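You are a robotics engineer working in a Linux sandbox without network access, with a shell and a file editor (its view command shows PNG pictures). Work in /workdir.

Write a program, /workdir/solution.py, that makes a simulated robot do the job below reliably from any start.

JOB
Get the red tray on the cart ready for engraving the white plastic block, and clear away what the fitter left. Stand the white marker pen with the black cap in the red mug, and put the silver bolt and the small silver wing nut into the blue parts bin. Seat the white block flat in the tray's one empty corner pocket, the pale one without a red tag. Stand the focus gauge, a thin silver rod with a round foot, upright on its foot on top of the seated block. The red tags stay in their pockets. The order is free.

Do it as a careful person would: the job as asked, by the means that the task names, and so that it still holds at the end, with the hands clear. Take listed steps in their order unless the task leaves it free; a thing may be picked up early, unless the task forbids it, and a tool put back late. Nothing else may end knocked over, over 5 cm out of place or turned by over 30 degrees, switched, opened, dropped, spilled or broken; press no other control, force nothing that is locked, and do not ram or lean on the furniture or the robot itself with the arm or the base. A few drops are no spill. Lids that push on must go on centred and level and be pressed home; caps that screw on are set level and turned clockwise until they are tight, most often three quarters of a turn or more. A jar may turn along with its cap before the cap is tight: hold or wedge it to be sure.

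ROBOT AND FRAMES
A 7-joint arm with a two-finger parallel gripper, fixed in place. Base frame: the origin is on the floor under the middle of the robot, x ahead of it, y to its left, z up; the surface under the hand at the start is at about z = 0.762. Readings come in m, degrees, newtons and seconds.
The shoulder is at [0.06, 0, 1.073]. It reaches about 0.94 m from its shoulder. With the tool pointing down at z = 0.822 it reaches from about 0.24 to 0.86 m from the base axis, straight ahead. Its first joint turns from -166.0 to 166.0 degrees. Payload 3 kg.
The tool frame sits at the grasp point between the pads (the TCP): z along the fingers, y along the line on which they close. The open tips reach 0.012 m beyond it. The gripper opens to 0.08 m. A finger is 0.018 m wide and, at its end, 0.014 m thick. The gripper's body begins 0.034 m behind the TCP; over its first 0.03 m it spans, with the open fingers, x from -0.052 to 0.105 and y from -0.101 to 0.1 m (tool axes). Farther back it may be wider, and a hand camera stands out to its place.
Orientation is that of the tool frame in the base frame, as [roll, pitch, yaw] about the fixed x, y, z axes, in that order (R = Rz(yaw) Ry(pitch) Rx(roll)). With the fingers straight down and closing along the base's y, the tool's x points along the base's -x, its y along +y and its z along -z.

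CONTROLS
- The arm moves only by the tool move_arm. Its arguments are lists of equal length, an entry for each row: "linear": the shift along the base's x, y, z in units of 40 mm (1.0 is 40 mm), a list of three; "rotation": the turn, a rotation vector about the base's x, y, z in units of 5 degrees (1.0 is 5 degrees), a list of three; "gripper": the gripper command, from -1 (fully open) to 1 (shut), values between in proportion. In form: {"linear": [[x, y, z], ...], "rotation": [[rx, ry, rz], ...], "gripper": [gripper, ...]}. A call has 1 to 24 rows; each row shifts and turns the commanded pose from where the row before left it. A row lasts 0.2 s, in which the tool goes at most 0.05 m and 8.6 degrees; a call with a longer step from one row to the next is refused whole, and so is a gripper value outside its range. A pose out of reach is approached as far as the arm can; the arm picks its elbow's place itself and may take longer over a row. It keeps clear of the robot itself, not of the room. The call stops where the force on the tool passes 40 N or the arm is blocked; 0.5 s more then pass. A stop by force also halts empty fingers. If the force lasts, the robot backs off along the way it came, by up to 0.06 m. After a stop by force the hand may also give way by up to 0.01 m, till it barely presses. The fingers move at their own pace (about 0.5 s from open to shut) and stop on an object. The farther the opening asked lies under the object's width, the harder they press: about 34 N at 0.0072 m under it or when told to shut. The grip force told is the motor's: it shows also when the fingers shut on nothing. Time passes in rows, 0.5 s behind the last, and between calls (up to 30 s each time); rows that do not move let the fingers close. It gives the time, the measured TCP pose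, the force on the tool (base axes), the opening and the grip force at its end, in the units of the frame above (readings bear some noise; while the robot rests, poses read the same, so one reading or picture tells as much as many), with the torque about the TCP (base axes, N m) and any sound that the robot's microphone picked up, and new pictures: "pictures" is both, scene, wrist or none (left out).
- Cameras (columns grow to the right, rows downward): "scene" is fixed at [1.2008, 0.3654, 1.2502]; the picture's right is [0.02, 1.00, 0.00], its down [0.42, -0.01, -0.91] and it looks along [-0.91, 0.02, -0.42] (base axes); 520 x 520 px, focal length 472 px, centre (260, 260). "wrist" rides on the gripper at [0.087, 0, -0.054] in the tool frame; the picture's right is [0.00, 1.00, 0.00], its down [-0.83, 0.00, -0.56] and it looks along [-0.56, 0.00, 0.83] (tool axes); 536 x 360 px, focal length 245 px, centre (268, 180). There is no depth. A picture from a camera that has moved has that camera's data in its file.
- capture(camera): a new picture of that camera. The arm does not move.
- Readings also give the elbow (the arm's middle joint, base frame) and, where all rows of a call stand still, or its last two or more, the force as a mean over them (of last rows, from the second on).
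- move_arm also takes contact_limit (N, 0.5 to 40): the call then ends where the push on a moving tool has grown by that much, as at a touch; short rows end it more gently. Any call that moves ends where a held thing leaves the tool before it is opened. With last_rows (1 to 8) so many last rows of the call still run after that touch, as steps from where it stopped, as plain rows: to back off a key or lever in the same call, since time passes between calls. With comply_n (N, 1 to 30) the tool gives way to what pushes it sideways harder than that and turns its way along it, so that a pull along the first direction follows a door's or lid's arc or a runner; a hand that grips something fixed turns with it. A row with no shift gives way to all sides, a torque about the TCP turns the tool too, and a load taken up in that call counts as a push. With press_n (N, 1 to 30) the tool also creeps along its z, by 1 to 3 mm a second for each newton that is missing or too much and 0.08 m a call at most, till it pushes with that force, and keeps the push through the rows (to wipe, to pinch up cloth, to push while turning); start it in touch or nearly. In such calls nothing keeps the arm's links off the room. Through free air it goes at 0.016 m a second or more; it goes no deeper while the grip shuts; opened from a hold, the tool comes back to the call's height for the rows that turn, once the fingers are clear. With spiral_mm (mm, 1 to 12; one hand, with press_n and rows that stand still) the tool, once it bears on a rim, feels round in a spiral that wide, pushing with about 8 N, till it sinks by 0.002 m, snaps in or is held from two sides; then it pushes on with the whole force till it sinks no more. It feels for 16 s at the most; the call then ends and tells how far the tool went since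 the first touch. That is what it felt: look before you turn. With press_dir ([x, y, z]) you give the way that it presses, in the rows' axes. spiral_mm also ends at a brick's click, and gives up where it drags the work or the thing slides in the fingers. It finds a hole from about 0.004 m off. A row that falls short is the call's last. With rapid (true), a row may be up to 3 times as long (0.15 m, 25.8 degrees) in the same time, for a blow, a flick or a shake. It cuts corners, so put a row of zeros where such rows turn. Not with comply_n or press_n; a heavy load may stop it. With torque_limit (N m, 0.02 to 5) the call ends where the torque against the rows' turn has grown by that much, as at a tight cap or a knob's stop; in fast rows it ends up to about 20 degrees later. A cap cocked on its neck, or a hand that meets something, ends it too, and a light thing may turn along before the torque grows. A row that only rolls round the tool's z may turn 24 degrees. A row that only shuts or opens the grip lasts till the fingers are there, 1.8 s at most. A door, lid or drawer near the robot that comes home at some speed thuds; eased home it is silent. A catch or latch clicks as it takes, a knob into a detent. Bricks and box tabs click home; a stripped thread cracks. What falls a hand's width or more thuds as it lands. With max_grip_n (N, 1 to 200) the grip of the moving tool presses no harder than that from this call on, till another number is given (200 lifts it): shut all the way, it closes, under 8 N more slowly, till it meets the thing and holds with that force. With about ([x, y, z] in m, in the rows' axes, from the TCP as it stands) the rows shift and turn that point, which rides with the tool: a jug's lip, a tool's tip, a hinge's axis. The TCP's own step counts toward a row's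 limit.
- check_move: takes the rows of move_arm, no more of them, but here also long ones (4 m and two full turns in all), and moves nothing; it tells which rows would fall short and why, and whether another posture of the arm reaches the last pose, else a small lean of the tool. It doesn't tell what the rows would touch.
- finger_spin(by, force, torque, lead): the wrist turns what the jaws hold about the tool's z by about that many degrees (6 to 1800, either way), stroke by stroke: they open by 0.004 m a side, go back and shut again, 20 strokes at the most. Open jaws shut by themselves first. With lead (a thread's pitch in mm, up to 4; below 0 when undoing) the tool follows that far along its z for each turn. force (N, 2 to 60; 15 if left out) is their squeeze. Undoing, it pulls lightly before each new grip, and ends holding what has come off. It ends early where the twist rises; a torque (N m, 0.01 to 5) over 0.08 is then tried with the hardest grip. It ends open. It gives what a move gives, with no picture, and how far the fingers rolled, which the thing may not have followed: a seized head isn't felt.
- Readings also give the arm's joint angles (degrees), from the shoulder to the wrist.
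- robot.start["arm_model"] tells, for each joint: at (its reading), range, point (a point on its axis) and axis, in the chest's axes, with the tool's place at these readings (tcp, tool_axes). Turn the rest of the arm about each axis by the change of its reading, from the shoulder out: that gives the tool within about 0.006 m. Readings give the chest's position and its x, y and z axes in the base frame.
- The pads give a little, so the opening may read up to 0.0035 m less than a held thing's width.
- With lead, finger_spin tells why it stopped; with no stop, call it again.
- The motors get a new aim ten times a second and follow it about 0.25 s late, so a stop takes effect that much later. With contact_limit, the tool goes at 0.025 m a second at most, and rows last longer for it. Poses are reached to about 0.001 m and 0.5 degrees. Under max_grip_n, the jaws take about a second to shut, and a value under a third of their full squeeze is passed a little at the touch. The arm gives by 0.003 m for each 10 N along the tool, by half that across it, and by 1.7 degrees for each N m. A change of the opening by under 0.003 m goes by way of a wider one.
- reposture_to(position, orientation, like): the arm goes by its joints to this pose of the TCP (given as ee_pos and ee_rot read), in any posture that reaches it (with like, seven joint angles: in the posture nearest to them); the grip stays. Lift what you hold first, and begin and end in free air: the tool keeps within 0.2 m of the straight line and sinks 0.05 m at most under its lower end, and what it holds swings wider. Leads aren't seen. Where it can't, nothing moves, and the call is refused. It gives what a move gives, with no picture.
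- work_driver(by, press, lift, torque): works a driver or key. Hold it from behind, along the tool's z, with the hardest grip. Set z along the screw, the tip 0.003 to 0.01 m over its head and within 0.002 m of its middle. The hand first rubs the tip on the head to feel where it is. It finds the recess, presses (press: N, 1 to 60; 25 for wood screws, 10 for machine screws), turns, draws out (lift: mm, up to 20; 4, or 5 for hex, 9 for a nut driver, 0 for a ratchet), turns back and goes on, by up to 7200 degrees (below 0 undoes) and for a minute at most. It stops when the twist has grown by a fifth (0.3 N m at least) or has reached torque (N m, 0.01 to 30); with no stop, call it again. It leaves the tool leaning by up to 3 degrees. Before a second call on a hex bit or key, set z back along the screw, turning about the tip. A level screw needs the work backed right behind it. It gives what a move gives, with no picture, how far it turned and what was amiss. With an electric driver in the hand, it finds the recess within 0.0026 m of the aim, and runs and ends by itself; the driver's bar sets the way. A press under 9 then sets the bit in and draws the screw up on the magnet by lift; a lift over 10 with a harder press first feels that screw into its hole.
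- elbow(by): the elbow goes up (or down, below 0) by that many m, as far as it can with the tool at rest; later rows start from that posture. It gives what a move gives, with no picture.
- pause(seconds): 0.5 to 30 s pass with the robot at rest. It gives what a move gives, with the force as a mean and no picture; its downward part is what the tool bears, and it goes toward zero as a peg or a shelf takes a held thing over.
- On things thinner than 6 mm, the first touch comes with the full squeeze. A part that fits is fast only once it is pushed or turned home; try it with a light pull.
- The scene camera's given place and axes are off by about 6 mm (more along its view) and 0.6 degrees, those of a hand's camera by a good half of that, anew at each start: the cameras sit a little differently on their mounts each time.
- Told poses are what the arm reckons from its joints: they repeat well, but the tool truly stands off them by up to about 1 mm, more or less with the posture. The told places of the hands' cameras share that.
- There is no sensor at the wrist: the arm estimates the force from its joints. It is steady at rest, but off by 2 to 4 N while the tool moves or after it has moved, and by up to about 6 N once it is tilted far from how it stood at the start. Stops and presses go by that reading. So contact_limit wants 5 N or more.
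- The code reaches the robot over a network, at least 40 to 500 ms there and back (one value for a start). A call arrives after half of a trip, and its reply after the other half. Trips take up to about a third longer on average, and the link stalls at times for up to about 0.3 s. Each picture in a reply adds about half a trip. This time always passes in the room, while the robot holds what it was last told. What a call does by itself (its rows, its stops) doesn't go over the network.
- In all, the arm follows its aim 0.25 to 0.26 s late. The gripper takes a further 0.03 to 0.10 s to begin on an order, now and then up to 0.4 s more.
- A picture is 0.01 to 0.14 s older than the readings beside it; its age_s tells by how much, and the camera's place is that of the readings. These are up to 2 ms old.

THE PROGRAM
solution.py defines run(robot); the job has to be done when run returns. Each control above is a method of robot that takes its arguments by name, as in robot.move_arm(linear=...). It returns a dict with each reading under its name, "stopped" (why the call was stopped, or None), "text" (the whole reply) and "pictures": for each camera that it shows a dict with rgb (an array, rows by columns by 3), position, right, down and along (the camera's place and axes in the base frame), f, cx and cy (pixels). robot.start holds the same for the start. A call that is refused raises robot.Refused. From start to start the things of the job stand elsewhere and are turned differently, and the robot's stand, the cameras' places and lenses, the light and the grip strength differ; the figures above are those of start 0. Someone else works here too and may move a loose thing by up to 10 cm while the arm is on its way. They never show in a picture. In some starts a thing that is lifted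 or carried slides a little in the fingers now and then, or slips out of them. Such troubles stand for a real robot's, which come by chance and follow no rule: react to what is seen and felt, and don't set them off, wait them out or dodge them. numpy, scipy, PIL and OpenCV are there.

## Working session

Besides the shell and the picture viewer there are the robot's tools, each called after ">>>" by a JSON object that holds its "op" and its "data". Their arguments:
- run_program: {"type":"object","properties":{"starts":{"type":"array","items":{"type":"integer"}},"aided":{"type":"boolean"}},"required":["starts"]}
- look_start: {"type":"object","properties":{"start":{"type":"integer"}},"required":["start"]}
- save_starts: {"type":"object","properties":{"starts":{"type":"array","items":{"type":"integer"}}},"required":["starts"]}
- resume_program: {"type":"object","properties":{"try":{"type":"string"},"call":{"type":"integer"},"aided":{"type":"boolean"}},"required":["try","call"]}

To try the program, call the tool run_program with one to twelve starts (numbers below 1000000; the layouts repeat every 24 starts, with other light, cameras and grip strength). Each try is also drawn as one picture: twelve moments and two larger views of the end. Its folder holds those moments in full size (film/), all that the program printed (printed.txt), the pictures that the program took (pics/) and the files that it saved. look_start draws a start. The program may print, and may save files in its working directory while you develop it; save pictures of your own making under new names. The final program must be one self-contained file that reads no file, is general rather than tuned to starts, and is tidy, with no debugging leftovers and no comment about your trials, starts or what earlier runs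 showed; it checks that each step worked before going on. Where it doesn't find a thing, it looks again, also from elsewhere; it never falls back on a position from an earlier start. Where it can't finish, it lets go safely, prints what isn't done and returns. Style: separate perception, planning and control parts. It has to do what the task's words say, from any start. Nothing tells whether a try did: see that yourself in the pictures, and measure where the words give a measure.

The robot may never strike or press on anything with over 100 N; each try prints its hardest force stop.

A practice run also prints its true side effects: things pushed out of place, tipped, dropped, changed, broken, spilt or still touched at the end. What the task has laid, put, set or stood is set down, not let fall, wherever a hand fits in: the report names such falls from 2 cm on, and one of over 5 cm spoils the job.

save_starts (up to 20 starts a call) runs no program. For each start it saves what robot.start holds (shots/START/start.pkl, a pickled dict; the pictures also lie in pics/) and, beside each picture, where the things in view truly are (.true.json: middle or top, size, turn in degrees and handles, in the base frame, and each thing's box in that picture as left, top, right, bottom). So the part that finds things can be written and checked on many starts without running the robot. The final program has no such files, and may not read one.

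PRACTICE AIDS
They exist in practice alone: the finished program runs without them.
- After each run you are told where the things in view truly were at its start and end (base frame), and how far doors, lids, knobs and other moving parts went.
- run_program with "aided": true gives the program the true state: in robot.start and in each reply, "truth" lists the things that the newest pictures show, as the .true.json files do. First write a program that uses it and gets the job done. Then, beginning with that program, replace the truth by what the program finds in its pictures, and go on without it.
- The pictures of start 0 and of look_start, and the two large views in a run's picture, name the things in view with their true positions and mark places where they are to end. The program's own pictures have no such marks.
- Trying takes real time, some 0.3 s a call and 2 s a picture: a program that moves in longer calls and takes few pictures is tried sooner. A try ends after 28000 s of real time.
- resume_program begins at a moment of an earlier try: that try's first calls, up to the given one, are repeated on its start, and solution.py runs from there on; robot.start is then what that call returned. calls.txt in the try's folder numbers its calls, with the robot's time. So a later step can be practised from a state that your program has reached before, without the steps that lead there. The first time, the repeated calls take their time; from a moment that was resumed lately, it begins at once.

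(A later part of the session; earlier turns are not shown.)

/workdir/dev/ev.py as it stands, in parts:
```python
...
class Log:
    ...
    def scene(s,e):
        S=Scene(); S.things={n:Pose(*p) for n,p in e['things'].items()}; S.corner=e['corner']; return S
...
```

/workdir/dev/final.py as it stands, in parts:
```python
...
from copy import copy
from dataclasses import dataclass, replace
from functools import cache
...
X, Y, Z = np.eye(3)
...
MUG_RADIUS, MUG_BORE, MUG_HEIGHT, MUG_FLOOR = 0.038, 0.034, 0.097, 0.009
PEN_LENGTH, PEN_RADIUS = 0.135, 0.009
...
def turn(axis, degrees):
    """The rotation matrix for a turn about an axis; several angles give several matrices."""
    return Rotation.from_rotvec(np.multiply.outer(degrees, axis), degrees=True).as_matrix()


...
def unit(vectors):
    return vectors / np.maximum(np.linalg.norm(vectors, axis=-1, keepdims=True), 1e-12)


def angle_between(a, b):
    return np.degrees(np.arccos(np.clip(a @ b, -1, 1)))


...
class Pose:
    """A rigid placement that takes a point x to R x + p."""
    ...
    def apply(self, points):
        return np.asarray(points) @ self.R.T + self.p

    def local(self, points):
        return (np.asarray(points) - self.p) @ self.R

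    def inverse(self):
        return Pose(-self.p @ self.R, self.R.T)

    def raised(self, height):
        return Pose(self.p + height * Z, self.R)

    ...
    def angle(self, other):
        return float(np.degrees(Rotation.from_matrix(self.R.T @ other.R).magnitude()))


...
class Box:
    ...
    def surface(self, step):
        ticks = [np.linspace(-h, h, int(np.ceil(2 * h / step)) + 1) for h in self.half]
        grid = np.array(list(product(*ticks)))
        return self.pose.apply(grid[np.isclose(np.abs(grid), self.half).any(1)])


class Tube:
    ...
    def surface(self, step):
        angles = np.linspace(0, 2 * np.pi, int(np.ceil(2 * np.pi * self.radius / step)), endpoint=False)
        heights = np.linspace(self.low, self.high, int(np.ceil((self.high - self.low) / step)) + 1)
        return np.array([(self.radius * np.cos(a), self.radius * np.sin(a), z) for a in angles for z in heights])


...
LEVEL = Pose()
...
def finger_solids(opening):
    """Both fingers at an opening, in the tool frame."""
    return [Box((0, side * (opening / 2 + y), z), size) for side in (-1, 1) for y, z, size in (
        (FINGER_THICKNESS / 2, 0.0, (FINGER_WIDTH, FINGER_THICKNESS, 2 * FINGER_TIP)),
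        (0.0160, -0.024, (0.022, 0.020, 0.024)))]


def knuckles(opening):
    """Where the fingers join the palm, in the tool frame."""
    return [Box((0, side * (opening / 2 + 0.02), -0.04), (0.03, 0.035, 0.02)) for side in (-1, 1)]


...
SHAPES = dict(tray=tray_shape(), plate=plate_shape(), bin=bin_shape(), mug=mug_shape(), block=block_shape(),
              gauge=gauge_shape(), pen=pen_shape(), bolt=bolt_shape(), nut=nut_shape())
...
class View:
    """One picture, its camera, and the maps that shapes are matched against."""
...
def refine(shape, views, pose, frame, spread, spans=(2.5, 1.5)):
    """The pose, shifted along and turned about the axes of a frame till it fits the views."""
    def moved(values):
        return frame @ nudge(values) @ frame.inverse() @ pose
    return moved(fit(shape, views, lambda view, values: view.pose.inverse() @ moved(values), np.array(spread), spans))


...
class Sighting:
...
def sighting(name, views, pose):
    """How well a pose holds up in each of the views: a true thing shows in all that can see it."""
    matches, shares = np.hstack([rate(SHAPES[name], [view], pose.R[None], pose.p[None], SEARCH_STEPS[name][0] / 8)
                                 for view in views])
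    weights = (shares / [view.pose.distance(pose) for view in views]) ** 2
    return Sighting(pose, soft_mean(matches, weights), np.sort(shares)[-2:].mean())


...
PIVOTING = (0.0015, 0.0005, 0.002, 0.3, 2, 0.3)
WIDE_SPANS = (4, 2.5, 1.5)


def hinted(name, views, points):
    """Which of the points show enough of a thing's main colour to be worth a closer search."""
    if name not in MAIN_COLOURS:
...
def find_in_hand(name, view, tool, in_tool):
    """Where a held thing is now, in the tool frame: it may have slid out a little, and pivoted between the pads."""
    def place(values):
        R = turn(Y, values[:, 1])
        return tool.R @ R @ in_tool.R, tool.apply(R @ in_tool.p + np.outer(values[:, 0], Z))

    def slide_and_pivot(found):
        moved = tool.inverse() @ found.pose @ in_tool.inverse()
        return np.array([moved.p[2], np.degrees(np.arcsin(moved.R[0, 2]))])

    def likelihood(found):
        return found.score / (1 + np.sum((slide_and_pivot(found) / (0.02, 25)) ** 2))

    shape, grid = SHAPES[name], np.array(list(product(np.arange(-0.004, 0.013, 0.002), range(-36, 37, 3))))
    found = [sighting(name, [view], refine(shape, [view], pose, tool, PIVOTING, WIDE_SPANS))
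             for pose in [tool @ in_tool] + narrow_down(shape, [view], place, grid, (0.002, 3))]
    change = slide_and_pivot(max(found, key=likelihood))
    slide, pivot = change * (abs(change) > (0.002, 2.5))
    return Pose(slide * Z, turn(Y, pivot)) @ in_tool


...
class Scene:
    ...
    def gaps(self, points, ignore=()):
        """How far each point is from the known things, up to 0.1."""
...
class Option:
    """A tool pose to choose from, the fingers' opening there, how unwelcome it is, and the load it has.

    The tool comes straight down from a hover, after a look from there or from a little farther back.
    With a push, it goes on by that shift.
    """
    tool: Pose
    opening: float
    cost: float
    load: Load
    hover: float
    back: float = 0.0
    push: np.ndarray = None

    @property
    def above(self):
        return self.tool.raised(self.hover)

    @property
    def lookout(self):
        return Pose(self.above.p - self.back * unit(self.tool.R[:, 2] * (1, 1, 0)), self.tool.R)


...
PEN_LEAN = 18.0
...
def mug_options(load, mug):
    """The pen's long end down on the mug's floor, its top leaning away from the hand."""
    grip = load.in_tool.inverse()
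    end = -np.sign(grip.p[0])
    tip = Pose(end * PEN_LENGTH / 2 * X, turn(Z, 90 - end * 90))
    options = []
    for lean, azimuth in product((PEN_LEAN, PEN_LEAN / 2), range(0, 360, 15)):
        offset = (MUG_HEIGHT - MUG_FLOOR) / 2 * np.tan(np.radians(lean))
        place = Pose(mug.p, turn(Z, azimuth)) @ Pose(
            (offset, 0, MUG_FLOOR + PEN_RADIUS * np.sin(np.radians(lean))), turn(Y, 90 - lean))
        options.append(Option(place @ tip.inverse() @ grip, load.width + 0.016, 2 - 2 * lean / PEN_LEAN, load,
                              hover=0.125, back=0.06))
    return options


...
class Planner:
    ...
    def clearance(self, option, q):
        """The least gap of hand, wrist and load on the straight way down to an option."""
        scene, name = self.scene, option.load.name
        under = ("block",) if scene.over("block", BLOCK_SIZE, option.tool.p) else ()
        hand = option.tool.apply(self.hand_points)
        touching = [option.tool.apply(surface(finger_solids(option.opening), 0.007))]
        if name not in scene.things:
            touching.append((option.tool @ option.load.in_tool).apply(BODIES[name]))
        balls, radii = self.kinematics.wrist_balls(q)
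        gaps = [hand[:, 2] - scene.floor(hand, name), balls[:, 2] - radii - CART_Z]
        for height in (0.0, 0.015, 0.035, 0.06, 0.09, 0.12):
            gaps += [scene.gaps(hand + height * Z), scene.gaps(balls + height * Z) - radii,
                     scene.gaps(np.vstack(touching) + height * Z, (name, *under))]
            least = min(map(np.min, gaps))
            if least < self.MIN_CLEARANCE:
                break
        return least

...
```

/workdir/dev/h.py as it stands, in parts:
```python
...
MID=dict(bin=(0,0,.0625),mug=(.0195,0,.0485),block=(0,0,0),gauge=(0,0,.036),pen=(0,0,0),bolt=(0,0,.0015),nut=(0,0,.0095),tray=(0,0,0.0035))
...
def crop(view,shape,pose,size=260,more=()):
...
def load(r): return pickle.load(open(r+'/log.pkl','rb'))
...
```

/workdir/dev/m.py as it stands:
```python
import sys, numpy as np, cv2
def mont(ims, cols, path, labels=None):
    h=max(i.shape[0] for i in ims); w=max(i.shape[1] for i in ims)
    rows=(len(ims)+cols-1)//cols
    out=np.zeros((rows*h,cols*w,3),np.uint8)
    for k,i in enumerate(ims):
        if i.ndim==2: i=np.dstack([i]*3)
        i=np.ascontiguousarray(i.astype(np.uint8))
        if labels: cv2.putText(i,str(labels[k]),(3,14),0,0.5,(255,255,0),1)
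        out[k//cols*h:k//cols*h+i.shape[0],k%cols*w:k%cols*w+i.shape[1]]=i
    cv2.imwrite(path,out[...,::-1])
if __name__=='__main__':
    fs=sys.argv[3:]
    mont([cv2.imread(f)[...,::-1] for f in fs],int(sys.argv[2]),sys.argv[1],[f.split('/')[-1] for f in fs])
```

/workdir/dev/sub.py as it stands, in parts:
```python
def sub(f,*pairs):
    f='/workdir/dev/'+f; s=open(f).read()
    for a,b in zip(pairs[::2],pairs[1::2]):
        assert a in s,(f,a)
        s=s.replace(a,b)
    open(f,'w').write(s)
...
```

```bash
cd /workdir/dev; export OMP_NUM_THREADS=1 OPENBLAS_NUM_THREADS=1; cat > t.py <<'E'
from h import *
D=pickle.load(open('/tmp/hand.pkl','rb'))
from collections import Counter
print(Counter(d['name'] for d in D))
print([d for d in D if d['name']=='pen'][0]['truth'])
for i,d in enumerate(D):
    if d['name']!='pen': continue
    e=d['pic']; tool=Pose(*e['tool']); prior=Pose(*d['prior'])
    v=View(e['picture'],Pose(*d['mount']),[tool.apply(b.surface(1)) for b in finger_solids(e['opening'])+knuckles(e['opening'])])
    est=find_in_hand('pen',v,tool,prior)
    c=tool.local(np.array(d['truth']['centre']))
    m=est@prior.inverse()
    tip=np.sign(-prior.inverse().p[0])*X*PEN_LENGTH/2
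    ax=unit(prior.apply(tip)-prior.p)
    print(i,d['run'],'axis',np.round(np.degrees(np.arctan2(ax[0],ax[2]))),'gripx',np.round(prior.inverse().p[0]*1000),'prior err',np.round((prior.p-c)*1000,1),'est err',np.round((est.p-c)*1000,1),'slide %.1f pivot %.1f'%(m.p[2]*1000,np.degrees(np.arcsin(m.R[0,2]))),'tilt',d['truth'].get('tilt'), round(angle_between((tool@prior).R[:,0]*np.sign(tip[0]),-Z),1), round(angle_between((tool@est).R[:,0]*np.sign(tip[0]),-Z),1))
E
python t.py
```

```text
Counter({'gauge': 56, 'block': 55, 'pen': 48})
{'name': 'marker pen', 'centre': [0.035, 0.516, 0.963], 'size': [0.135, 0.02, 0.018], 'yaw': -46.0, 'tilt': 72, 'foot_top_z': [0.895, 1.03]}
0 010_start0 axis 57.0 gripx -48.0 prior err [-0.2 -3.1  0.3] est err [-0.2 -3.1  0.3] slide -0.0 pivot -0.0 tilt 72 17.9 17.9
3 010_start9 axis 57.0 gripx 47.0 prior err [ 1.7  0.9 -2.5] est err [ 3.7  0.9 -4.7] slide 0.0 pivot 3.6 tilt 71 17.9 21.5
8 011_start11 axis 57.0 gripx -47.0 prior err [ 0.6 -1.  -3.4] est err [-1.3 -1.  -1.5] slide 0.0 pivot -3.2 tilt 75 18.1 14.9
11 011_start17 axis 57.0 gripx -47.0 prior err [ 2.6 -0.9 -3.3] est err [ 1.1 -0.9 -1.7] slide -0.0 pivot -2.6 tilt 76 18.4 15.8
14 011_start20 axis 57.0 gripx 48.0 prior err [-0.6  1.3 -1.2] est err [-0.6  1.3 -1.2] slide -0.0 pivot 0.0 tilt 72 18.0 18.0
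15 011_start20 axis 57.0 gripx 48.0 prior err [-0.8 -0.3 -0.1] est err [-0.8 -0.3 -0.1] slide -0.0 pivot 0.0 tilt 72 18.0 18.0
18 011_start21 axis 57.0 gripx 47.0 prior err [-0.7  1.5  0.3] est err [-0.7  1.5  0.3] slide -0.0 pivot 0.0 tilt 72 17.8 17.8
22 012_start37 axis 57.0 gripx -47.0 prior err [-0.  -0.2  0.1] est err [-0.  -0.2  0.1] slide -0.0 pivot 0.0 tilt 72 17.9 17.9
25 012_start42 axis 57.0 gripx 47.0 prior err [-0.4  1.1 -1.2] est err [-0.4  1.1 -1.2] slide -0.0 pivot -0.0 tilt 75 18.3 18.3
28 012_start43 axis 57.0 gripx -47.0 prior err [ 0.2 -0.9  0.2] est err [ 0.2 -0.9  0.2] slide -0.0 pivot -0.0 tilt 72 18.1 18.1
31 012_start46 axis 57.0 gripx -47.0 prior err [ 0.8 -1.3 -0.2] est err [-0.7 -1.3  1.3] slide 0.0 pivot -2.5 tilt 72 18.2 15.7
34 014_start25 axis 57.0 gripx -47.0 prior err [ 0.2 -1.2 -0.2] est err [ 0.2 -1.2 -0.2] slide -0.0 pivot 0.0 tilt 72 18.2 18.2
39 014_start27 axis 57.0 gripx 47.0 prior err [-0.9  1.6 -0.2] est err [-0.9  1.6 -0.2] slide -0.0 pivot -0.0 tilt 72 17.9 17.9
42 014_start28 axis 57.0 gripx 47.0 prior err [ 0.   1.6 -0. ] est err [ 0.   1.6 -0. ] slide 0.0 pivot 0.0 tilt 72 17.8 17.8
45 014_start29 axis 57.0 gripx -48.0 prior err [ 0.7 -1.1 -0.3] est err [ 0.7 -1.1 -0.3] slide -0.0 pivot 0.0 tilt 72 18.0 18.0
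48 014_start46 axis 57.0 gripx -47.0 prior err [ 0.6 -1.2 -1.4] est err [-0.9 -1.2  0.2] slide -0.0 pivot -2.6 tilt 72 18.0 15.4
51 015_start26 axis -65.0 gripx 47.0 prior err [ 0.4 -0.7 -0.5] est err [ 1.6 -0.7 -5. ] slide -6.3 pivot 2.6 tilt 72 18.2 15.6
54 015_start30 axis 57.0 gripx -47.0 prior err [ 0.6 -1.  -0.2] est err [ 0.6 -1.  -0.2] slide 0.0 pivot 0.0 tilt 72 18.0 18.0
57 015_start31 axis 57.0 gripx 48.0 prior err [ 0.7  0.8 -1.8] est err [ 0.7  0.8 -1.8] slide -0.0 pivot 0.0 tilt 70 18.0 18.0
60 015_start32 axis 57.0 gripx -47.0 prior err [-0.3 -1.   0.4] est err [-0.3 -1.   0.4] slide 0.0 pivot -0.0 tilt 72 18.1 18.1
63 015_start33 axis 57.0 gripx -47.0 prior err [-0.1 -2.   0.3] est err [-0.1 -2.   0.3] slide 0.0 pivot -0.0 tilt 72 18.0 18.0
66 015_start34 axis 57.0 gripx -47.0 prior err [ 0.3  0.4 -0. ] est err [ 0.3  0.4 -0. ] slide 0.0 pivot -0.0 tilt 72 17.9 17.9
69 015_start35 axis 57.0 gripx 47.0 prior err [-0.3  1.  -0.7] est err [-0.3  1.  -0.7] slide -0.0 pivot 0.0 tilt 72 17.6 17.6
72 015_start36 axis 57.0 gripx -47.0 prior err [ 0.4 -0.3  0.8] est err [ 0.4 -0.3  0.8] slide -0.0 pivot 0.0 tilt 72 18.0 18.0
75 016_start38 axis 57.0 gripx 47.0 prior err [ 0.4 -0.1 -0.3] est err [ 0.4 -0.1 -0.3] slide -0.0 pivot 0.0 tilt 72 17.9 17.9
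78 016_start39 axis 57.0 gripx 47.0 prior err [ 0.9  1.1 -0.3] est err [ 0.9  1.1 -0.3] slide -0.0 pivot 0.0 tilt 72 18.2 18.2
81 016_start40 axis 57.0 gripx -47.0 prior err [ 0.3 -0.2  0.9] est err [ 0.3 -0.2  0.9] slide -0.0 pivot 0.0 tilt 72 17.9 17.9
84 016_start41 axis 57.0 gripx -47.0 prior err [ 0.9 -0.7  0.4] est err [ 0.9 -0.7  0.4] slide -0.0 pivot 0.0 tilt 72 18.3 18.3
87 016_start44 axis 57.0 gripx 47.0 prior err [-0.4  0.9 -0.3] est err [-0.4  0.9  3.3] slide 3.6 pivot 0.0 tilt 72 17.9 17.9
90 016_start45 axis 57.0 gripx 47.0 prior err [-0.7  1.2 -0. ] est err [-0.7  1.2 -0. ] slide 0.0 pivot 0.0 tilt 72 17.8 17.8
93 016_start47 axis 57.0 gripx 47.0 prior err [-0.9 -0.1 -0.6] est err [-0.9 -0.1 -0.6] slide 0.0 pivot 0.0 tilt 72 17.9 17.9
96 016_start48 axis 57.0 gripx -47.0 prior err [-1.3 -0.7  0.1] est err [-1.3 -0.7  0.1] slide -0.0 pivot -0.0 tilt 72 18.1 18.1
99 016_start59 axis -90.0 gripx 46.0 prior err [ 0.4 -0.4  0.4] est err [ 0.8 -0.4  0.4] slide -3.0 pivot 3.7 tilt 1 89.9 86.2
100 016_start59 axis -65.0 gripx -48.0 prior err [-0.3  0.6  0.5] est err [-0.3  0.6  0.5] slide -0.0 pivot -0.0 tilt 72 17.7 17.7
103 016_start70 axis 57.0 gripx -47.0 prior err [ 0.8 -1.2  0.4] est err [-0.7 -1.2  2. ] slide -0.0 pivot -2.6 tilt 73 17.6 15.0
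106 017_start24 axis 57.0 gripx -46.0 prior err [ 0.5 -1.1  0. ] est err [ 0.5 -1.1  0. ] slide -0.0 pivot -0.0 tilt 72 18.0 18.0
109 017_start49 axis 57.0 gripx 47.0 prior err [ 0.   1.  -0.5] est err [ 0.   1.  -0.5] slide 0.0 pivot -0.0 tilt 72 18.0 18.0
112 017_start50 axis -65.0 gripx 47.0 prior err [ 0.6 -1.3  0.3] est err [ 2.  -1.3  2.3] slide -0.0 pivot 3.0 tilt 72 17.9 14.9
115 017_start51 axis 57.0 gripx 47.0 prior err [-0.1  0.9 -0.4] est err [-0.1  0.9 -0.4] slide -0.0 pivot 0.0 tilt 72 17.9 17.9
118 017_start52 axis 57.0 gripx 47.0 prior err [-1.   1.  -0.5] est err [-1.   1.  -0.5] slide -0.0 pivot 0.0 tilt 72 18.0 18.0
121 017_start53 axis 57.0 gripx -47.0 prior err [-0.3 -1.2  0.9] est err [ 1.3 -1.2 -1. ] slide -0.0 pivot 2.9 tilt 72 18.0 20.9
124 017_start54 axis 57.0 gripx -47.0 prior err [ 0.8 -1.8  0.5] est err [ 0.8 -1.8  0.5] slide -0.0 pivot 0.0 tilt 72 17.9 17.9
127 017_start55 axis 57.0 gripx -48.0 prior err [ 1.1 -1.7 -0.1] est err [ 1.1 -1.7 -0.1] slide -0.0 pivot 0.0 tilt 72 18.0 18.0
130 017_start56 axis 57.0 gripx -47.0 prior err [ 0.8 -1.1  0.1] est err [ 0.8 -1.1  0.1] slide 0.0 pivot -0.0 tilt 72 17.9 17.9
133 017_start57 axis 57.0 gripx 47.0 prior err [0.1 0.2 0.3] est err [0.1 0.2 0.3] slide 0.0 pivot 0.0 tilt 72 17.9 17.9
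136 017_start58 axis 57.0 gripx -47.0 prior err [ 0.2 -0.9  0.9] est err [ 0.2 -0.9 -1.4] slide -2.3 pivot -0.0 tilt 72 18.2 18.2
139 017_start60 axis 57.0 gripx 47.0 prior err [1.  0.8 0.1] est err [1.  0.8 0.1] slide -0.0 pivot 0.0 tilt 72 18.0 18.0
142 029_start155 axis -65.0 gripx 47.0 prior err [ 0.  -1.5 -1.4] est err [ 3.  -1.5  7.2] slide 4.5 pivot 6.1 tilt 72 17.9 11.8
```

```bash
cd /workdir/dev; export OMP_NUM_THREADS=1 OPENBLAS_NUM_THREADS=1; cat > t.py <<'E'
from h import *
D=pickle.load(open('/tmp/hand.pkl','rb'))
ims=[];lab=[]
for i in (3,8,51,87,112,121,142,100):
    d=D[i]
    e=d['pic']; tool=Pose(*e['tool']); prior=Pose(*d['prior'])
    v=View(e['picture'],Pose(*d['mount']),[tool.apply(b.surface(1)) for b in finger_solids(e['opening'])+knuckles(e['opening'])]); v.rgb=e['picture']['rgb']
    est=find_in_hand('pen',v,tool,prior)
    ims.append(crop(v,SHAPES['pen'],tool@prior,400,more=[(SHAPES['pen'],tool@est,(255,0,255))])); lab.append('%d %.2f %.2f'%(i,sighting('pen',[v],tool@prior).score,sighting('pen',[v],tool@est).score))
mont(ims,4,'a.png',lab)
E
python t.py
```

```text
(no output)
```

View /workdir/dev/a.png

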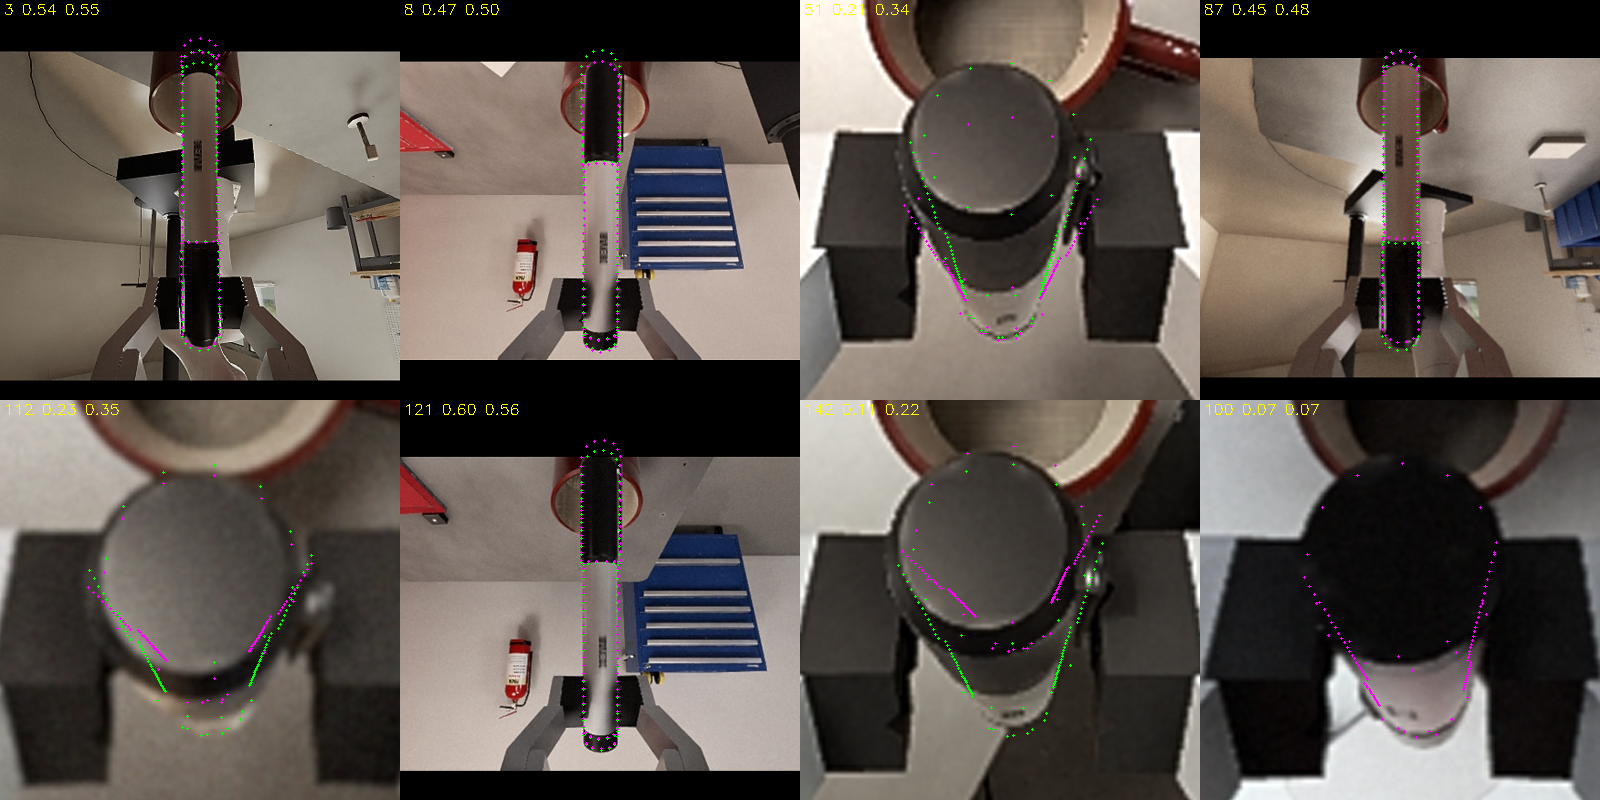

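```bash
cd /workdir/dev; export OMP_NUM_THREADS=1 OPENBLAS_NUM_THREADS=1; cat > t.py <<'E'
from h import *
D=pickle.load(open('/tmp/hand.pkl','rb'))
for name in ('pen','block','gauge'):
  print(name)
  for i,d in enumerate(D):
    if d['name']!=name: continue
    e=d['pic']; tool=Pose(*e['tool']); prior=Pose(*d['prior'])
    v=View(e['picture'],Pose(*d['mount']),[tool.apply(b.surface(1)) for b in finger_solids(e['opening'])+knuckles(e['opening'])])
    est=find_in_hand(name,v,tool,prior)
    c=tool.local(np.array(d['truth']['centre']))
    m=est@prior.inverse()
    f=lambda P: np.linalg.norm((P.apply(MID[name])-c)[[0,2]])*1000
    best=sighting(name,[v],refine(SHAPES[name],[v],tool@est,tool,PIVOTING,WIDE_SPANS)).score
    print('%d:%.2f/%.2f'%(i,sighting(name,[v],tool@prior).score,best),('[s%.1f p%.1f e%.1f>%.1f t%s]'%(m.p[2]*1000,np.degrees(np.arcsin(m.R[0,2])),f(prior),f(est),d['truth'].get('tilt')) if m.angle(LEVEL)>.1 or np.linalg.norm(m.p)>1e-4 else ''),end='; ')
  print()
E
python t.py; sed -n 1,60p src/1c_scene.py
```

```text
pen
0:0.40/0.56 ; 3:0.54/0.61 [s0.0 p3.6 e3.0>6.0 t71]; 8:0.47/0.62 [s0.0 p-3.2 e3.5>2.0 t75]; 11:0.49/0.61 [s-0.0 p-2.6 e4.2>2.0 t76]; 14:0.72/0.73 ; 15:0.77/0.81 ; 18:0.69/0.74 ; 22:0.38/0.62 ; 25:0.66/0.67 ; 28:0.52/0.57 ; 31:0.49/0.61 [s0.0 p-2.5 e0.8>1.5 t72]; 34:0.49/0.57 ; 39:0.67/0.70 ; 42:0.53/0.55 ; 45:0.58/0.66 ; 48:0.53/0.61 [s-0.0 p-2.6 e1.5>0.9 t72]; 51:0.21/0.35 [s-6.3 p2.6 e0.6>5.3 t72]; 54:0.53/0.63 ; 57:0.58/0.71 ; 60:0.54/0.65 ; 63:0.37/0.57 ; 66:0.59/0.64 ; 69:0.75/0.74 ; 72:0.45/0.59 ; 75:0.46/0.68 ; 78:0.40/0.73 ; 81:0.49/0.59 ; 84:0.52/0.61 ; 87:0.45/0.63 [s3.6 p0.0 e0.6>3.3 t72]; 90:0.60/0.59 ; 93:0.50/0.74 ; 96:0.52/0.51 ; 99:0.24/0.36 [s-3.0 p3.7 e0.5>0.9 t1]; 100:0.07/0.08 ; 103:0.52/0.58 [s-0.0 p-2.6 e0.9>2.1 t73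]; 106:0.57/0.66 ; 109:0.51/0.62 ; 112:0.23/0.35 [s-0.0 p3.0 e0.7>3.0 t72]; 115:0.54/0.70 ; 118:0.69/0.72 ; 121:0.60/0.63 [s-0.0 p2.9 e0.9>1.6 t72]; 124:0.57/0.63 ; 127:0.44/0.61 ; 130:0.56/0.62 ; 133:0.55/0.64 ; 136:0.58/0.67 [s-2.3 p-0.0 e0.9>1.4 t72]; 139:0.52/0.65 ; 142:0.11/0.29 [s4.5 p6.1 e1.4>7.8 t72]; 
block
1:0.13/0.63 [s5.7 p-0.0 e5.6>1.0 t1]; 4:0.81/0.86 ; 9:0.11/0.68 [s5.2 p-0.0 e5.7>0.8 t1]; 12:0.51/0.58 ; 16:0.55/0.61 ; 19:0.36/0.52 ; 20:0.45/0.58 ; 23:0.52/0.74 ; 26:0.65/0.66 ; 29:0.11/0.54 [s4.6 p0.0 e4.7>0.3 t0]; 32:0.42/0.55 ; 35:0.53/0.52 ; 37:0.52/0.70 ; 40:0.58/0.71 ; 43:0.49/0.60 ; 46:0.64/0.69 ; 49:0.51/0.51 ; 52:0.58/0.64 ; 55:0.58/0.58 ; 58:0.60/0.64 ; 61:0.49/0.57 ; 64:0.59/0.75 [s-0.0 p2.9 e0.4>0.8 t0]; 67:0.48/0.64 ; 70:0.63/0.65 ; 73:0.37/0.63 ; 76:0.51/0.59 ; 79:0.38/0.57 ; 82:0.63/0.70 ; 85:0.46/0.59 ; 88:0.42/0.53 ; 91:0.58/0.59 ; 94:0.33/0.68 [s4.8 p0.0 e4.6>0.6 t0]; 97:0.39/0.66 ; 101:0.55/0.60 ; 104:0.50/0.54 ; 107:0.33/0.68 [s3.2 p0.0 e3.6>0.4 t0]; 110:0.22/0.58 [s5.0 p0.0 e4.9>1.6 t0]; 113:0.37/0.67 ; 116:0.52/0.60 ; 119:0.49/0.62 ; 122:0.60/0.63 ; 125:0.54/0.70 ; 128:0.45/0.68 ; 131:0.15/0.73 [s6.3 p0.0 e6.7>0.4 t1]; 134:0.62/0.70 ; 137:0.50/0.67 ; 140:0.54/0.60 ; 143:0.35/0.60 [s3.0 p0.0 e2.7>0.5 t0]; 146:0.57/0.58 ; 148:0.50/0.65 ; 150:0.26/0.59 ; 152:0.58/0.63 ; 154:0.37/0.45 ; 155:0.19/0.52 ; 157:0.52/0.58 ; 
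gauge
2:0.20/0.38 [s-2.7 p-3.7 e1.6>1.6 t1]; 5:0.36/0.39 [s-3.1 p0.0 e0.6>2.7 t0]; 6:0.22/0.24 [s-0.0 p3.1 e8.0>6.6 t3]; 7:0.26/0.27 ; 10:0.31/0.46 [s2.6 p0.0 e5.2>5.2 t2]; 13:0.25/0.38 ; 17:0.29/0.33 [s-2.8 p-0.0 e0.8>3.3 t0]; 21:0.16/0.25 ; 24:0.15/0.44 [s-2.9 p-0.0 e1.4>3.4 t1]; 27:0.31/0.37 ; 30:0.17/0.43 [s-0.0 p-2.9 e0.7>0.9 t0]; 33:0.21/0.21 ; 36:0.27/0.44 ; 38:0.30/0.43 ; 41:0.29/0.47 ; 44:0.18/0.37 [s-3.7 p0.0 e0.7>3.1 t0]; 47:0.20/0.49 ; 50:0.15/0.21 ; 53:0.40/0.43 [s-2.3 p-0.0 e0.9>2.6 t0]; 56:0.29/0.31 ; 59:0.22/0.34 ; 62:0.24/0.37 ; 65:0.31/0.40 [s-3.1 p0.0 e1.0>3.1 t1]; 68:0.38/0.53 [s-2.6 p-0.0 e0.4>2.5 t1]; 71:0.14/0.24 [s2.0 p-10.4 e1.0>3.7 t6]; 74:0.23/0.37 ; 77:0.35/0.45 ; 80:0.33/0.42 [s-3.7 p0.0 e2.1>4.0 t0]; 83:0.32/0.36 ; 86:0.38/0.45 ; 89:0.38/0.39 ; 92:0.30/0.38 [s-2.7 p0.0 e0.5>2.3 t0]; 95:0.27/0.46 ; 98:0.19/0.33 [s-0.0 p-4.4 e1.1>1.7 t0]; 102:0.13/0.31 [s3.3 p-4.0 e2.2>4.5 t3]; 105:0.27/0.40 [s-0.0 p-2.8 e0.8>0.8 t0]; 108:0.16/0.32 [s-2.3 p-0.0 e1.0>2.5 t0]; 111:0.29/0.45 [s-3.4 p-0.0 e0.9>2.8 t0]; 114:0.19/0.39 ; 117:0.33/0.45 ; 120:0.23/0.37 [s-3.0 p0.0 e1.5>2.9 t0]; 123:0.30/0.48 ; 126:0.24/0.29 ; 129:0.33/0.43 ; 132:0.22/0.40 ; 135:0.27/0.40 [s-3.4 p-0.0 e1.3>3.7 t0]; 138:0.22/0.46 ; 141:0.21/0.23 ; 144:0.03/0.16 [s-7.2 p-6.4 e6.1>3.8 t92]; 145:0.45/0.44 ; 147:0.24/0.40 ; 149:0.39/0.40 ; 151:0.28/0.33 [s0.0 p4.8 e4.7>5.5 t6]; 153:0.22/0.43 ; 156:0.19/0.41 ; 158:0.26/0.45 [s0.0 p-2.5 e0.6>0.7 t0]; 


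BODIES = {name: surface(SOLIDS[name], 0.007) for name in HOMES}
WALLS = dict(bin=surface(SOLIDS["bin"][:-1], 0.003), mug=surface(SOLIDS["mug"], 0.003))


class Scene:
    """What is known of the things on the cart, and what pictures say about them."""

    # The scores from which a sighting in close views is believed; the surest things come first.
    SURE = dict(tray=0.45, bin=0.30, mug=0.22, plate=0.28, block=0.56, pen=0.43, gauge=0.26, bolt=0.28, nut=0.26)

    def __init__(self):
        self.things = {}
        self.leads = {}
        self.corner = None

    def pose_of(self, name):
        if name not in self.things:
            raise Trouble(f"the {name} was not found")
        return self.things[name]

    def body(self, name):
        """Points on the surface of a thing."""
        return self.pose_of(name).apply(BODIES[name])

    @property
    def pocket(self):
        return self.pose_of("tray") @ Pose((*self.corner, TRAY_SIZE[2] - POCKET_SIZE[2]))

    def note(self, name, pose):
        """Takes down where a thing is. What is at home in it has moved along with it."""
        for other in [other for other, home in HOMES.items() if home == name and self.is_home(other)]:
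            self.things[other] = pose @ self.things[name].inverse() @ self.things[other]
        self.things[name] = pose

    def doubt(self, name):
        """Asks for a new look at a thing before the work goes on."""
        if name in self.things:
            self.leads[name] = [self.things[name].p]

    def over(self, name, size, points):
        """Which points lie over or under the outline of a box-like thing."""
        if name not in self.things:
            return np.zeros(points.shape[:-1], bool)
        thing = self.things[name]
        offsets = (points[..., :2] - thing.p[:2]) @ thing.R[:2, :2]
        return (abs(offsets) < np.divide(size[:2], 2)).all(-1)

    def floor(self, points, name, margin=0.0):
        """The heights on which a thing would rest at these places, with tray and plate wider by a margin."""
        heights = np.full(len(points), CART_Z)
        if name in HOMES:
            for slab, size in (("tray", TRAY_SIZE), ("plate", PLATE_SIZE)):
                heights[self.over(slab, np.add(size, 2 * margin), points)] += size[2]
            heights[self.over("bin", BIN_SIZE, points)] += BIN_FLOOR
            if name == "block":
                heights[np.linalg.norm(points[:, :2] - self.pocket.p[:2], axis=1) < 0.004] = self.pocket.p[2]
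            elif "block" in self.things:
                heights[self.over("block", BLOCK_SIZE, points)] = self.things["block"].p[2] + BLOCK_SIZE[2] / 2
```

```bash
cd /workdir/dev; export OMP_NUM_THREADS=1 OPENBLAS_NUM_THREADS=1; cat sub.py; cat > t.py <<'E'
from sub import *
sub('src/1b_view.py',
'''WIDE_SPANS = (4, 2.5, 1.5)
''','''WIDE_SPANS = (4, 2.5, 1.5)

# A held thing that shows less clearly than this, as the pen does end on, is taken to sit as it was gripped.
SURE_IN_HAND = dict(pen=0.43, block=0.30, gauge=0.15)
''',
'''    change = slide_and_pivot(max(found, key=likelihood))
    slide, pivot''','''    best = max(found, key=likelihood)
    if best.score < SURE_IN_HAND.get(name, 0):
        return in_tool
    change = slide_and_pivot(best)
    slide, pivot''')
sub('src/2_plan.py',
'''    The tool comes straight down from a hover, after a look from there or from a little farther back.
    With a push, it goes on by that shift.
''','''    The tool comes down in a straight line from a hover, after a look from there or from a little farther back.
    For each metre of height that line shifts by way_up. With a push, the tool goes on by that shift.
''',
'''    push: np.ndarray = None

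    @property
    def above(self):
        return self.tool.raised(self.hover)
''','''    push: np.ndarray = None
    way_up: np.ndarray = field(default_factory=Z.copy)

    @property
    def above(self):
        return Pose(self.hover * self.way_up) @ self.tool
''',
'''    """The pen's long end down on the mug's floor, its top leaning away from the hand."""
''','''    """The pen's long end down on the mug's floor, its top leaning away from the hand.

    It comes in at a slant, so that its tip passes through the middle of the mug's mouth.
    """
''',
'''        offset = (MUG_HEIGHT - MUG_FLOOR) / 2 * np.tan(np.radians(lean))
        place = Pose(mug.p, turn(Z, azimuth)) @ Pose(
            (offset, 0, MUG_FLOOR + PEN_RADIUS * np.sin(np.radians(lean))), turn(Y, 90 - lean))
        options.append(Option(place @ tip.inverse() @ grip, load.width + 0.016, 2 - 2 * lean / PEN_LEAN, load,
                              hover=0.125, back=0.06))
''','''        slant, height = np.tan(np.radians(lean)) / 2, MUG_FLOOR + PEN_RADIUS * np.sin(np.radians(lean))
        foot = Pose(mug.p, turn(Z, azimuth))
        place = foot @ Pose(((MUG_HEIGHT - MUG_FLOOR) * slant, 0, height), turn(Y, 90 - lean))
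        options.append(Option(place @ tip.inverse() @ grip, load.width + 0.016, 2 - 2 * lean / PEN_LEAN, load,
                              hover=0.125, back=0.06, way_up=foot.R @ (-slant, 0, 1)))
''',
'''        for height in (0.0, 0.015, 0.035, 0.06, 0.09, 0.12):
            gaps += [scene.gaps(hand + height * Z), scene.gaps(balls + height * Z) - radii,
                     scene.gaps(np.vstack(touching) + height * Z, (name, *under))]
''','''        for shift in np.outer((0.0, 0.015, 0.035, 0.06, 0.09, 0.12), option.way_up):
            gaps += [scene.gaps(hand + shift), scene.gaps(balls + shift) - radii,
                     scene.gaps(np.vstack(touching) + shift, (name, *under))]
''')
sub('src/0_head.py','from dataclasses import dataclass, replace','from dataclasses import dataclass, field, replace')
E
python t.py; sh build.sh final; awk 'length>120' final.py; sed -n 60,177p src/1c_scene.py; cat plan_test.py
```

```text
def sub(f,*pairs):
    f='/workdir/dev/'+f; s=open(f).read()
    for a,b in zip(pairs[::2],pairs[1::2]):
        assert a in s,(f,a)
        s=s.replace(a,b)
    open(f,'w').write(s)
def between(f,a,b,new):
    f='/workdir/dev/'+f; s=open(f).read(); i=s.index(a); j=s.index(b,i) if b else len(s); open(f,'w').write(s[:i]+new+s[j:])
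ok 1834
                heights[self.over("block", BLOCK_SIZE, points)] = self.things["block"].p[2] + BLOCK_SIZE[2] / 2
        return heights

    def gaps(self, points, ignore=()):
        """How far each point is from the known things, up to 0.1."""
        gaps = np.full(len(points), 0.1)
        for name, thing in self.things.items():
            if name in SOLIDS and name not in ignore:
                near = np.linalg.norm(points - thing.p, axis=1) < SHAPES[name].size + 0.1
                if near.any():
                    local = thing.local(points[near])
                    gaps[near] = np.min([gaps[near]] + [solid.distance(local) for solid in SOLIDS[name]], 0)
        return gaps

    def hidden(self, target, sights, name):
        """From 0 to 1, how much other things are in the way of looking at a point from these directions."""
        rays = target + sights[:, None] * np.arange(0.035, 0.25, 0.006)[:, None]
        return ramp(self.gaps(rays.reshape(-1, 3), (name,)).reshape(len(sights), -1).min(1), 0.025, 0.003)

    def shade(self, views, name):
        """Puts out of sight what the bin and the mug hide, for seeking a thing."""
        for view, tall in product(views, {"bin", "mug"} & self.things.keys() - {name}):
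            view.shade(self.things[tall].apply(WALLS[tall]))

    def is_home(self, name, pose=None):
        """Whether a thing, at its known pose or at the given one, is where the job wants it."""
        pose, home = pose or self.things.get(name), self.things.get(HOMES[name])
        if pose is None or home is None:
            return False
        if name == "pen":
            return np.hypot(*(pose.p - home.p)[:2]) < MUG_BORE and abs(pose.R[2, 0]) > 0.75
        if name == "block":
            corners = self.pocket.local(pose.apply(rectangle(-BLOCK_SIZE[2] / 2 * Z, BLOCK_SIZE)))
            return (abs(corners) < (POCKET_SIZE[0] / 2 + 0.0005, POCKET_SIZE[1] / 2 + 0.0005, 0.002)).all()
        if name == "gauge":
            return (self.is_home("block") and pose.R[2, 2] > 0.97
                    and self.over("block", np.subtract(BLOCK_SIZE, FOOT_RADIUS), pose.p))
        return self.over("bin", np.subtract(BIN_SIZE, 0.006), pose.p)

    def _taken(self, name, pose):
        """Whether something else is there: a known thing, or the stock of nuts in the bin's back half."""
        if name not in HOMES:
            return False
        if self.over("bin", BIN_SIZE, pose.p) and self.things["bin"].local(pose.p)[1] > 0.005:
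            return True
        middle = pose.apply(SHAPES[name].edges[:, 0]).mean(0)
        return self.gaps(middle[None], (name, "bin"))[0] < 0.002

    def sightings(self, name, views, centre, radius, any_rest=False):
        """Where a thing may be near a centre, the likeliest first."""
        def floor(points):
            return self.floor(points, name)

        usual, *unusual = RESTS[name]
        self.shade(views, name)
        found = search(name, views, centre, radius, floor, usual)
        if any_rest:
            for rest in unusual:
                found += [Sighting(one.pose, 0.9 * one.match, one.share)
                          for one in search(name, views, centre, radius, floor, rest)]
        mug = self.things.get("mug")
        if any_rest and name == "pen" and mug and np.hypot(*(mug.p - centre)[:2]) < radius:
            for rest in PEN_IN_MUG:
                found += search(name, views, mug.p, 0.02, lambda points: floor(points) + MUG_FLOOR, rest)
        return sorted((one for one in found if not self._taken(name, one.pose)), key=lambda one: -one.score)

    def belief(self, name, found):
        """1 or more for a sighting to be believed. It takes less where the thing is expected."""
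        in_bin = HOMES.get(name) == "bin" and self.is_home(name) and self.is_home(name, found.pose)
        expected = name in self.things and self.things[name].distance(found.pose) < (0.07 if in_bin else 0.04)
        return found.score / self.SURE[name] / (0.65 if expected else 1)

    def settled(self, name, views, found):
        """The sightings, and better ones where a thing is propped up on an edge or on another thing."""
        for one in found[:3]:
            pose = refine(SHAPES[name], views, one.pose, Pose(one.pose.p), PROPPED, WIDE_SPANS)
            propped = sighting(name, views, pose)
            found = found + [Sighting(propped.pose, 0.85 * propped.match, propped.share)]
        return found

    def best_sighting(self, name, views, centre, radius):
        """The sighting in close views that is most to be believed, if there is any."""
        found = self.sightings(name, views, centre, radius, any_rest=True)
        if name in HOMES:
            found = self.settled(name, views, found)
        return max(found, key=lambda one: self.belief(name, one), default=None)

    def note_tray(self, views, tray):
        """Fixes the tray's pose and its empty corner pocket. Gives the camera's true seat on its mount."""
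        def paleness(corner):
            points = tray.apply(np.vstack([rectangle((*corner, 0.004), np.multiply(POCKET_SIZE, scale))
                                           for scale in (0.3, 0.6)]))
            pale = [0.0]
            for view in views:
                at, in_sight = view.locate(view.pose.local(points))
                pale.extend(view.colours[..., PALE].take(at[in_sight]) / 255)
            return np.mean(pale)

        corner = None
        for _ in range(2):
            mount, tray = calibrate(views, tray, corner)
            for view in views:
                view.pose = view.told @ mount
            corner = max(product(*np.outer(CORNER_POCKET, (1, -1))), key=paleness)
        if paleness(corner) < 0.6:
            raise Trouble("the tray shows no empty corner pocket")
        self.things["tray"], self.corner = tray, corner
        return mount

    def seems_moved(self, name, view):
        """Whether a picture speaks against the known pose of a thing."""
        pose = self.things[name]
        here = sighting(name, [view], refine(SHAPES[name], [view], pose, Pose(pose.p), SLIDING))
        sight = unit(view.pose.p - pose.p)
        if here.share < 0.25 or self.hidden(pose.p, sight[None], name)[0] > 0.5:
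            return False
        tolerance = max(0.004, 0.02 * view.pose.distance(pose))
        return here.match < min(here.share, 0.6) * self.SURE[name] or here.pose.distance(pose) > tolerance
from h import *
import json
from itertools import islice
def layout(s):
    d=pickle.load(open(f'/workdir/shots/{s}/start.pkl','rb'))
    T=truths(sum((json.load(open(f'/workdir/shots/{s}/pics/000_{c}.true.json'))['things'] for c in('scene','wrist')),[]))
    S=Scene(); S.things['tray']=true_tray(T.pop('pocket')); S.corner=(.124,-.094)
    S.things['plate']=S.things['tray']@Pose((.492,-.027,0),turn(Z,-3.6))
    for n,x in T.items(): S.things[n]=true_pose(n,x)
    return d,S,Planner(Kinematics(d),S)
HOV=dict(bin=0.17, mug=0.125, tray=0.035, block=0.035)
def plan(P,n,now):
    for k,e in enumerate(P.errands(n,now)):
        c=P.carries(e,now)
        if c: return (*c[0],k)
    return None,None,-1
tl=lambda o:np.degrees(np.arcsin(o.tool.R[2,0]))
if __name__=='__main__':
  for s in range(int(sys.argv[1]),24,2):
    d,S,P=layout(s); now=Pose(d['ee_pos'],hand_turn(0)); t0=time.time(); line=f'{s:2d}'
    for n in HOMES:
        g,p,k=plan(P,n,now)
        if g:
            line+=f' | {n} k{k} w{g.load.width*1000:.0f} o{g.opening*1000:.0f} x{g.load.in_tool.inverse().p[0]*1000:.0f} t{tl(g):.0f}>{tl(p):.0f} z{p.tool.p[2]:.3f}'
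            S.things[n]=p.tool@g.load.in_tool
            if not S.is_home(n): line+=' NOTHOME'
            if HOMES[n]=='bin': del S.things[n]
        else: line+=f' | {n} NONE'
    print(line,f'{time.time()-t0:.1f}s')
```

```bash
cd /workdir/dev; export OMP_NUM_THREADS=1 OPENBLAS_NUM_THREADS=1; (python plan_test.py 0 > /tmp/p0.txt & python plan_test.py 1 > /tmp/p1.txt; wait); cat /tmp/p0.txt /tmp/p1.txt | sort -n | awk -F'|' '{print $1 $4 (index($0,"NONE")||index($0,"NOTHOME")?" !!!":"")}'
```

```text
 0  pen k0 w18 o40 x47 t33>-39 z0.885 
 1  pen k0 w18 o40 x47 t33>-39 z0.885 
 2  pen k0 w18 o40 x47 t33>-39 z0.885 
 3  pen k0 w18 o40 x47 t33>-39 z0.885 
 4  pen k0 w18 o40 x47 t-25>47 z0.885 
 5  pen k0 w18 o40 x-47 t33>-39 z0.885 
 6  pen k0 w18 o40 x-47 t33>-39 z0.885 
 7  pen k0 w18 o40 x47 t33>-39 z0.885 
 8  pen k0 w18 o40 x-47 t33>-39 z0.885 
 9  pen k0 w18 o40 x-47 t33>-39 z0.885 
10  pen k0 w18 o40 x-47 t33>-39 z0.885 
11  pen k0 w18 o40 x47 t33>-39 z0.885 
12  pen k0 w18 o40 x-47 t33>-39 z0.885 
13  pen k0 w18 o40 x-47 t33>-39 z0.885 
14  pen k0 w18 o40 x-47 t33>-39 z0.885 
15  pen k0 w18 o40 x47 t33>-39 z0.885 
16  pen k0 w18 o40 x-47 t33>-39 z0.885 
17  pen k0 w18 o40 x-47 t33>-39 z0.885 
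18  pen k0 w18 o40 x47 t33>-39 z0.885 
19  pen k0 w18 o40 x-47 t33>-39 z0.885 
20  pen k0 w18 o40 x-47 t25>-47 z0.885 
21  pen k0 w18 o40 x-47 t33>-39 z0.885 
22  pen k0 w18 o40 x-47 t33>-39 z0.885 
23  pen k0 w18 o40 x-47 t33>-39 z0.885 
```

```bash
cd /workdir/dev; export OMP_NUM_THREADS=1 OPENBLAS_NUM_THREADS=1; cat binsheet.py; python binsheet.py 037 3
```

```text
# the last views into the bin of each try: binsheet.py run_prefix n [starts]
import sys,glob,cv2,numpy as np
from m import mont
ims,lab=[],[]; n=int(sys.argv[2])
for r in sorted(glob.glob(f'/workdir/runs/{sys.argv[1]}_start*')):
    if sys.argv[3:] and r.split('start')[1] not in sys.argv[3:]: continue
    num=lambda f:int(f.split('/')[-1].split('_')[0]); F=sorted(glob.glob(r+'/pics/*_wrist.png'),key=num); B=[]
    for f in F:
        im=cv2.imread(f); h=cv2.cvtColor(im,cv2.COLOR_BGR2HSV); b=((h[...,0]>100)&(h[...,0]<125)&(h[...,1]>80))
        if b[120:240,190:350].mean()>.55: B.append((f,im))
    for f,im in B[-3:][:n]:
        ims.append(cv2.resize(im[30:300,110:430,::-1],None,fx=.8,fy=.8,interpolation=cv2.INTER_AREA)); lab.append(r.split('start')[1]+':'+str(num(f)))
mont(ims,6,'/workdir/dev/a.png',lab)
```

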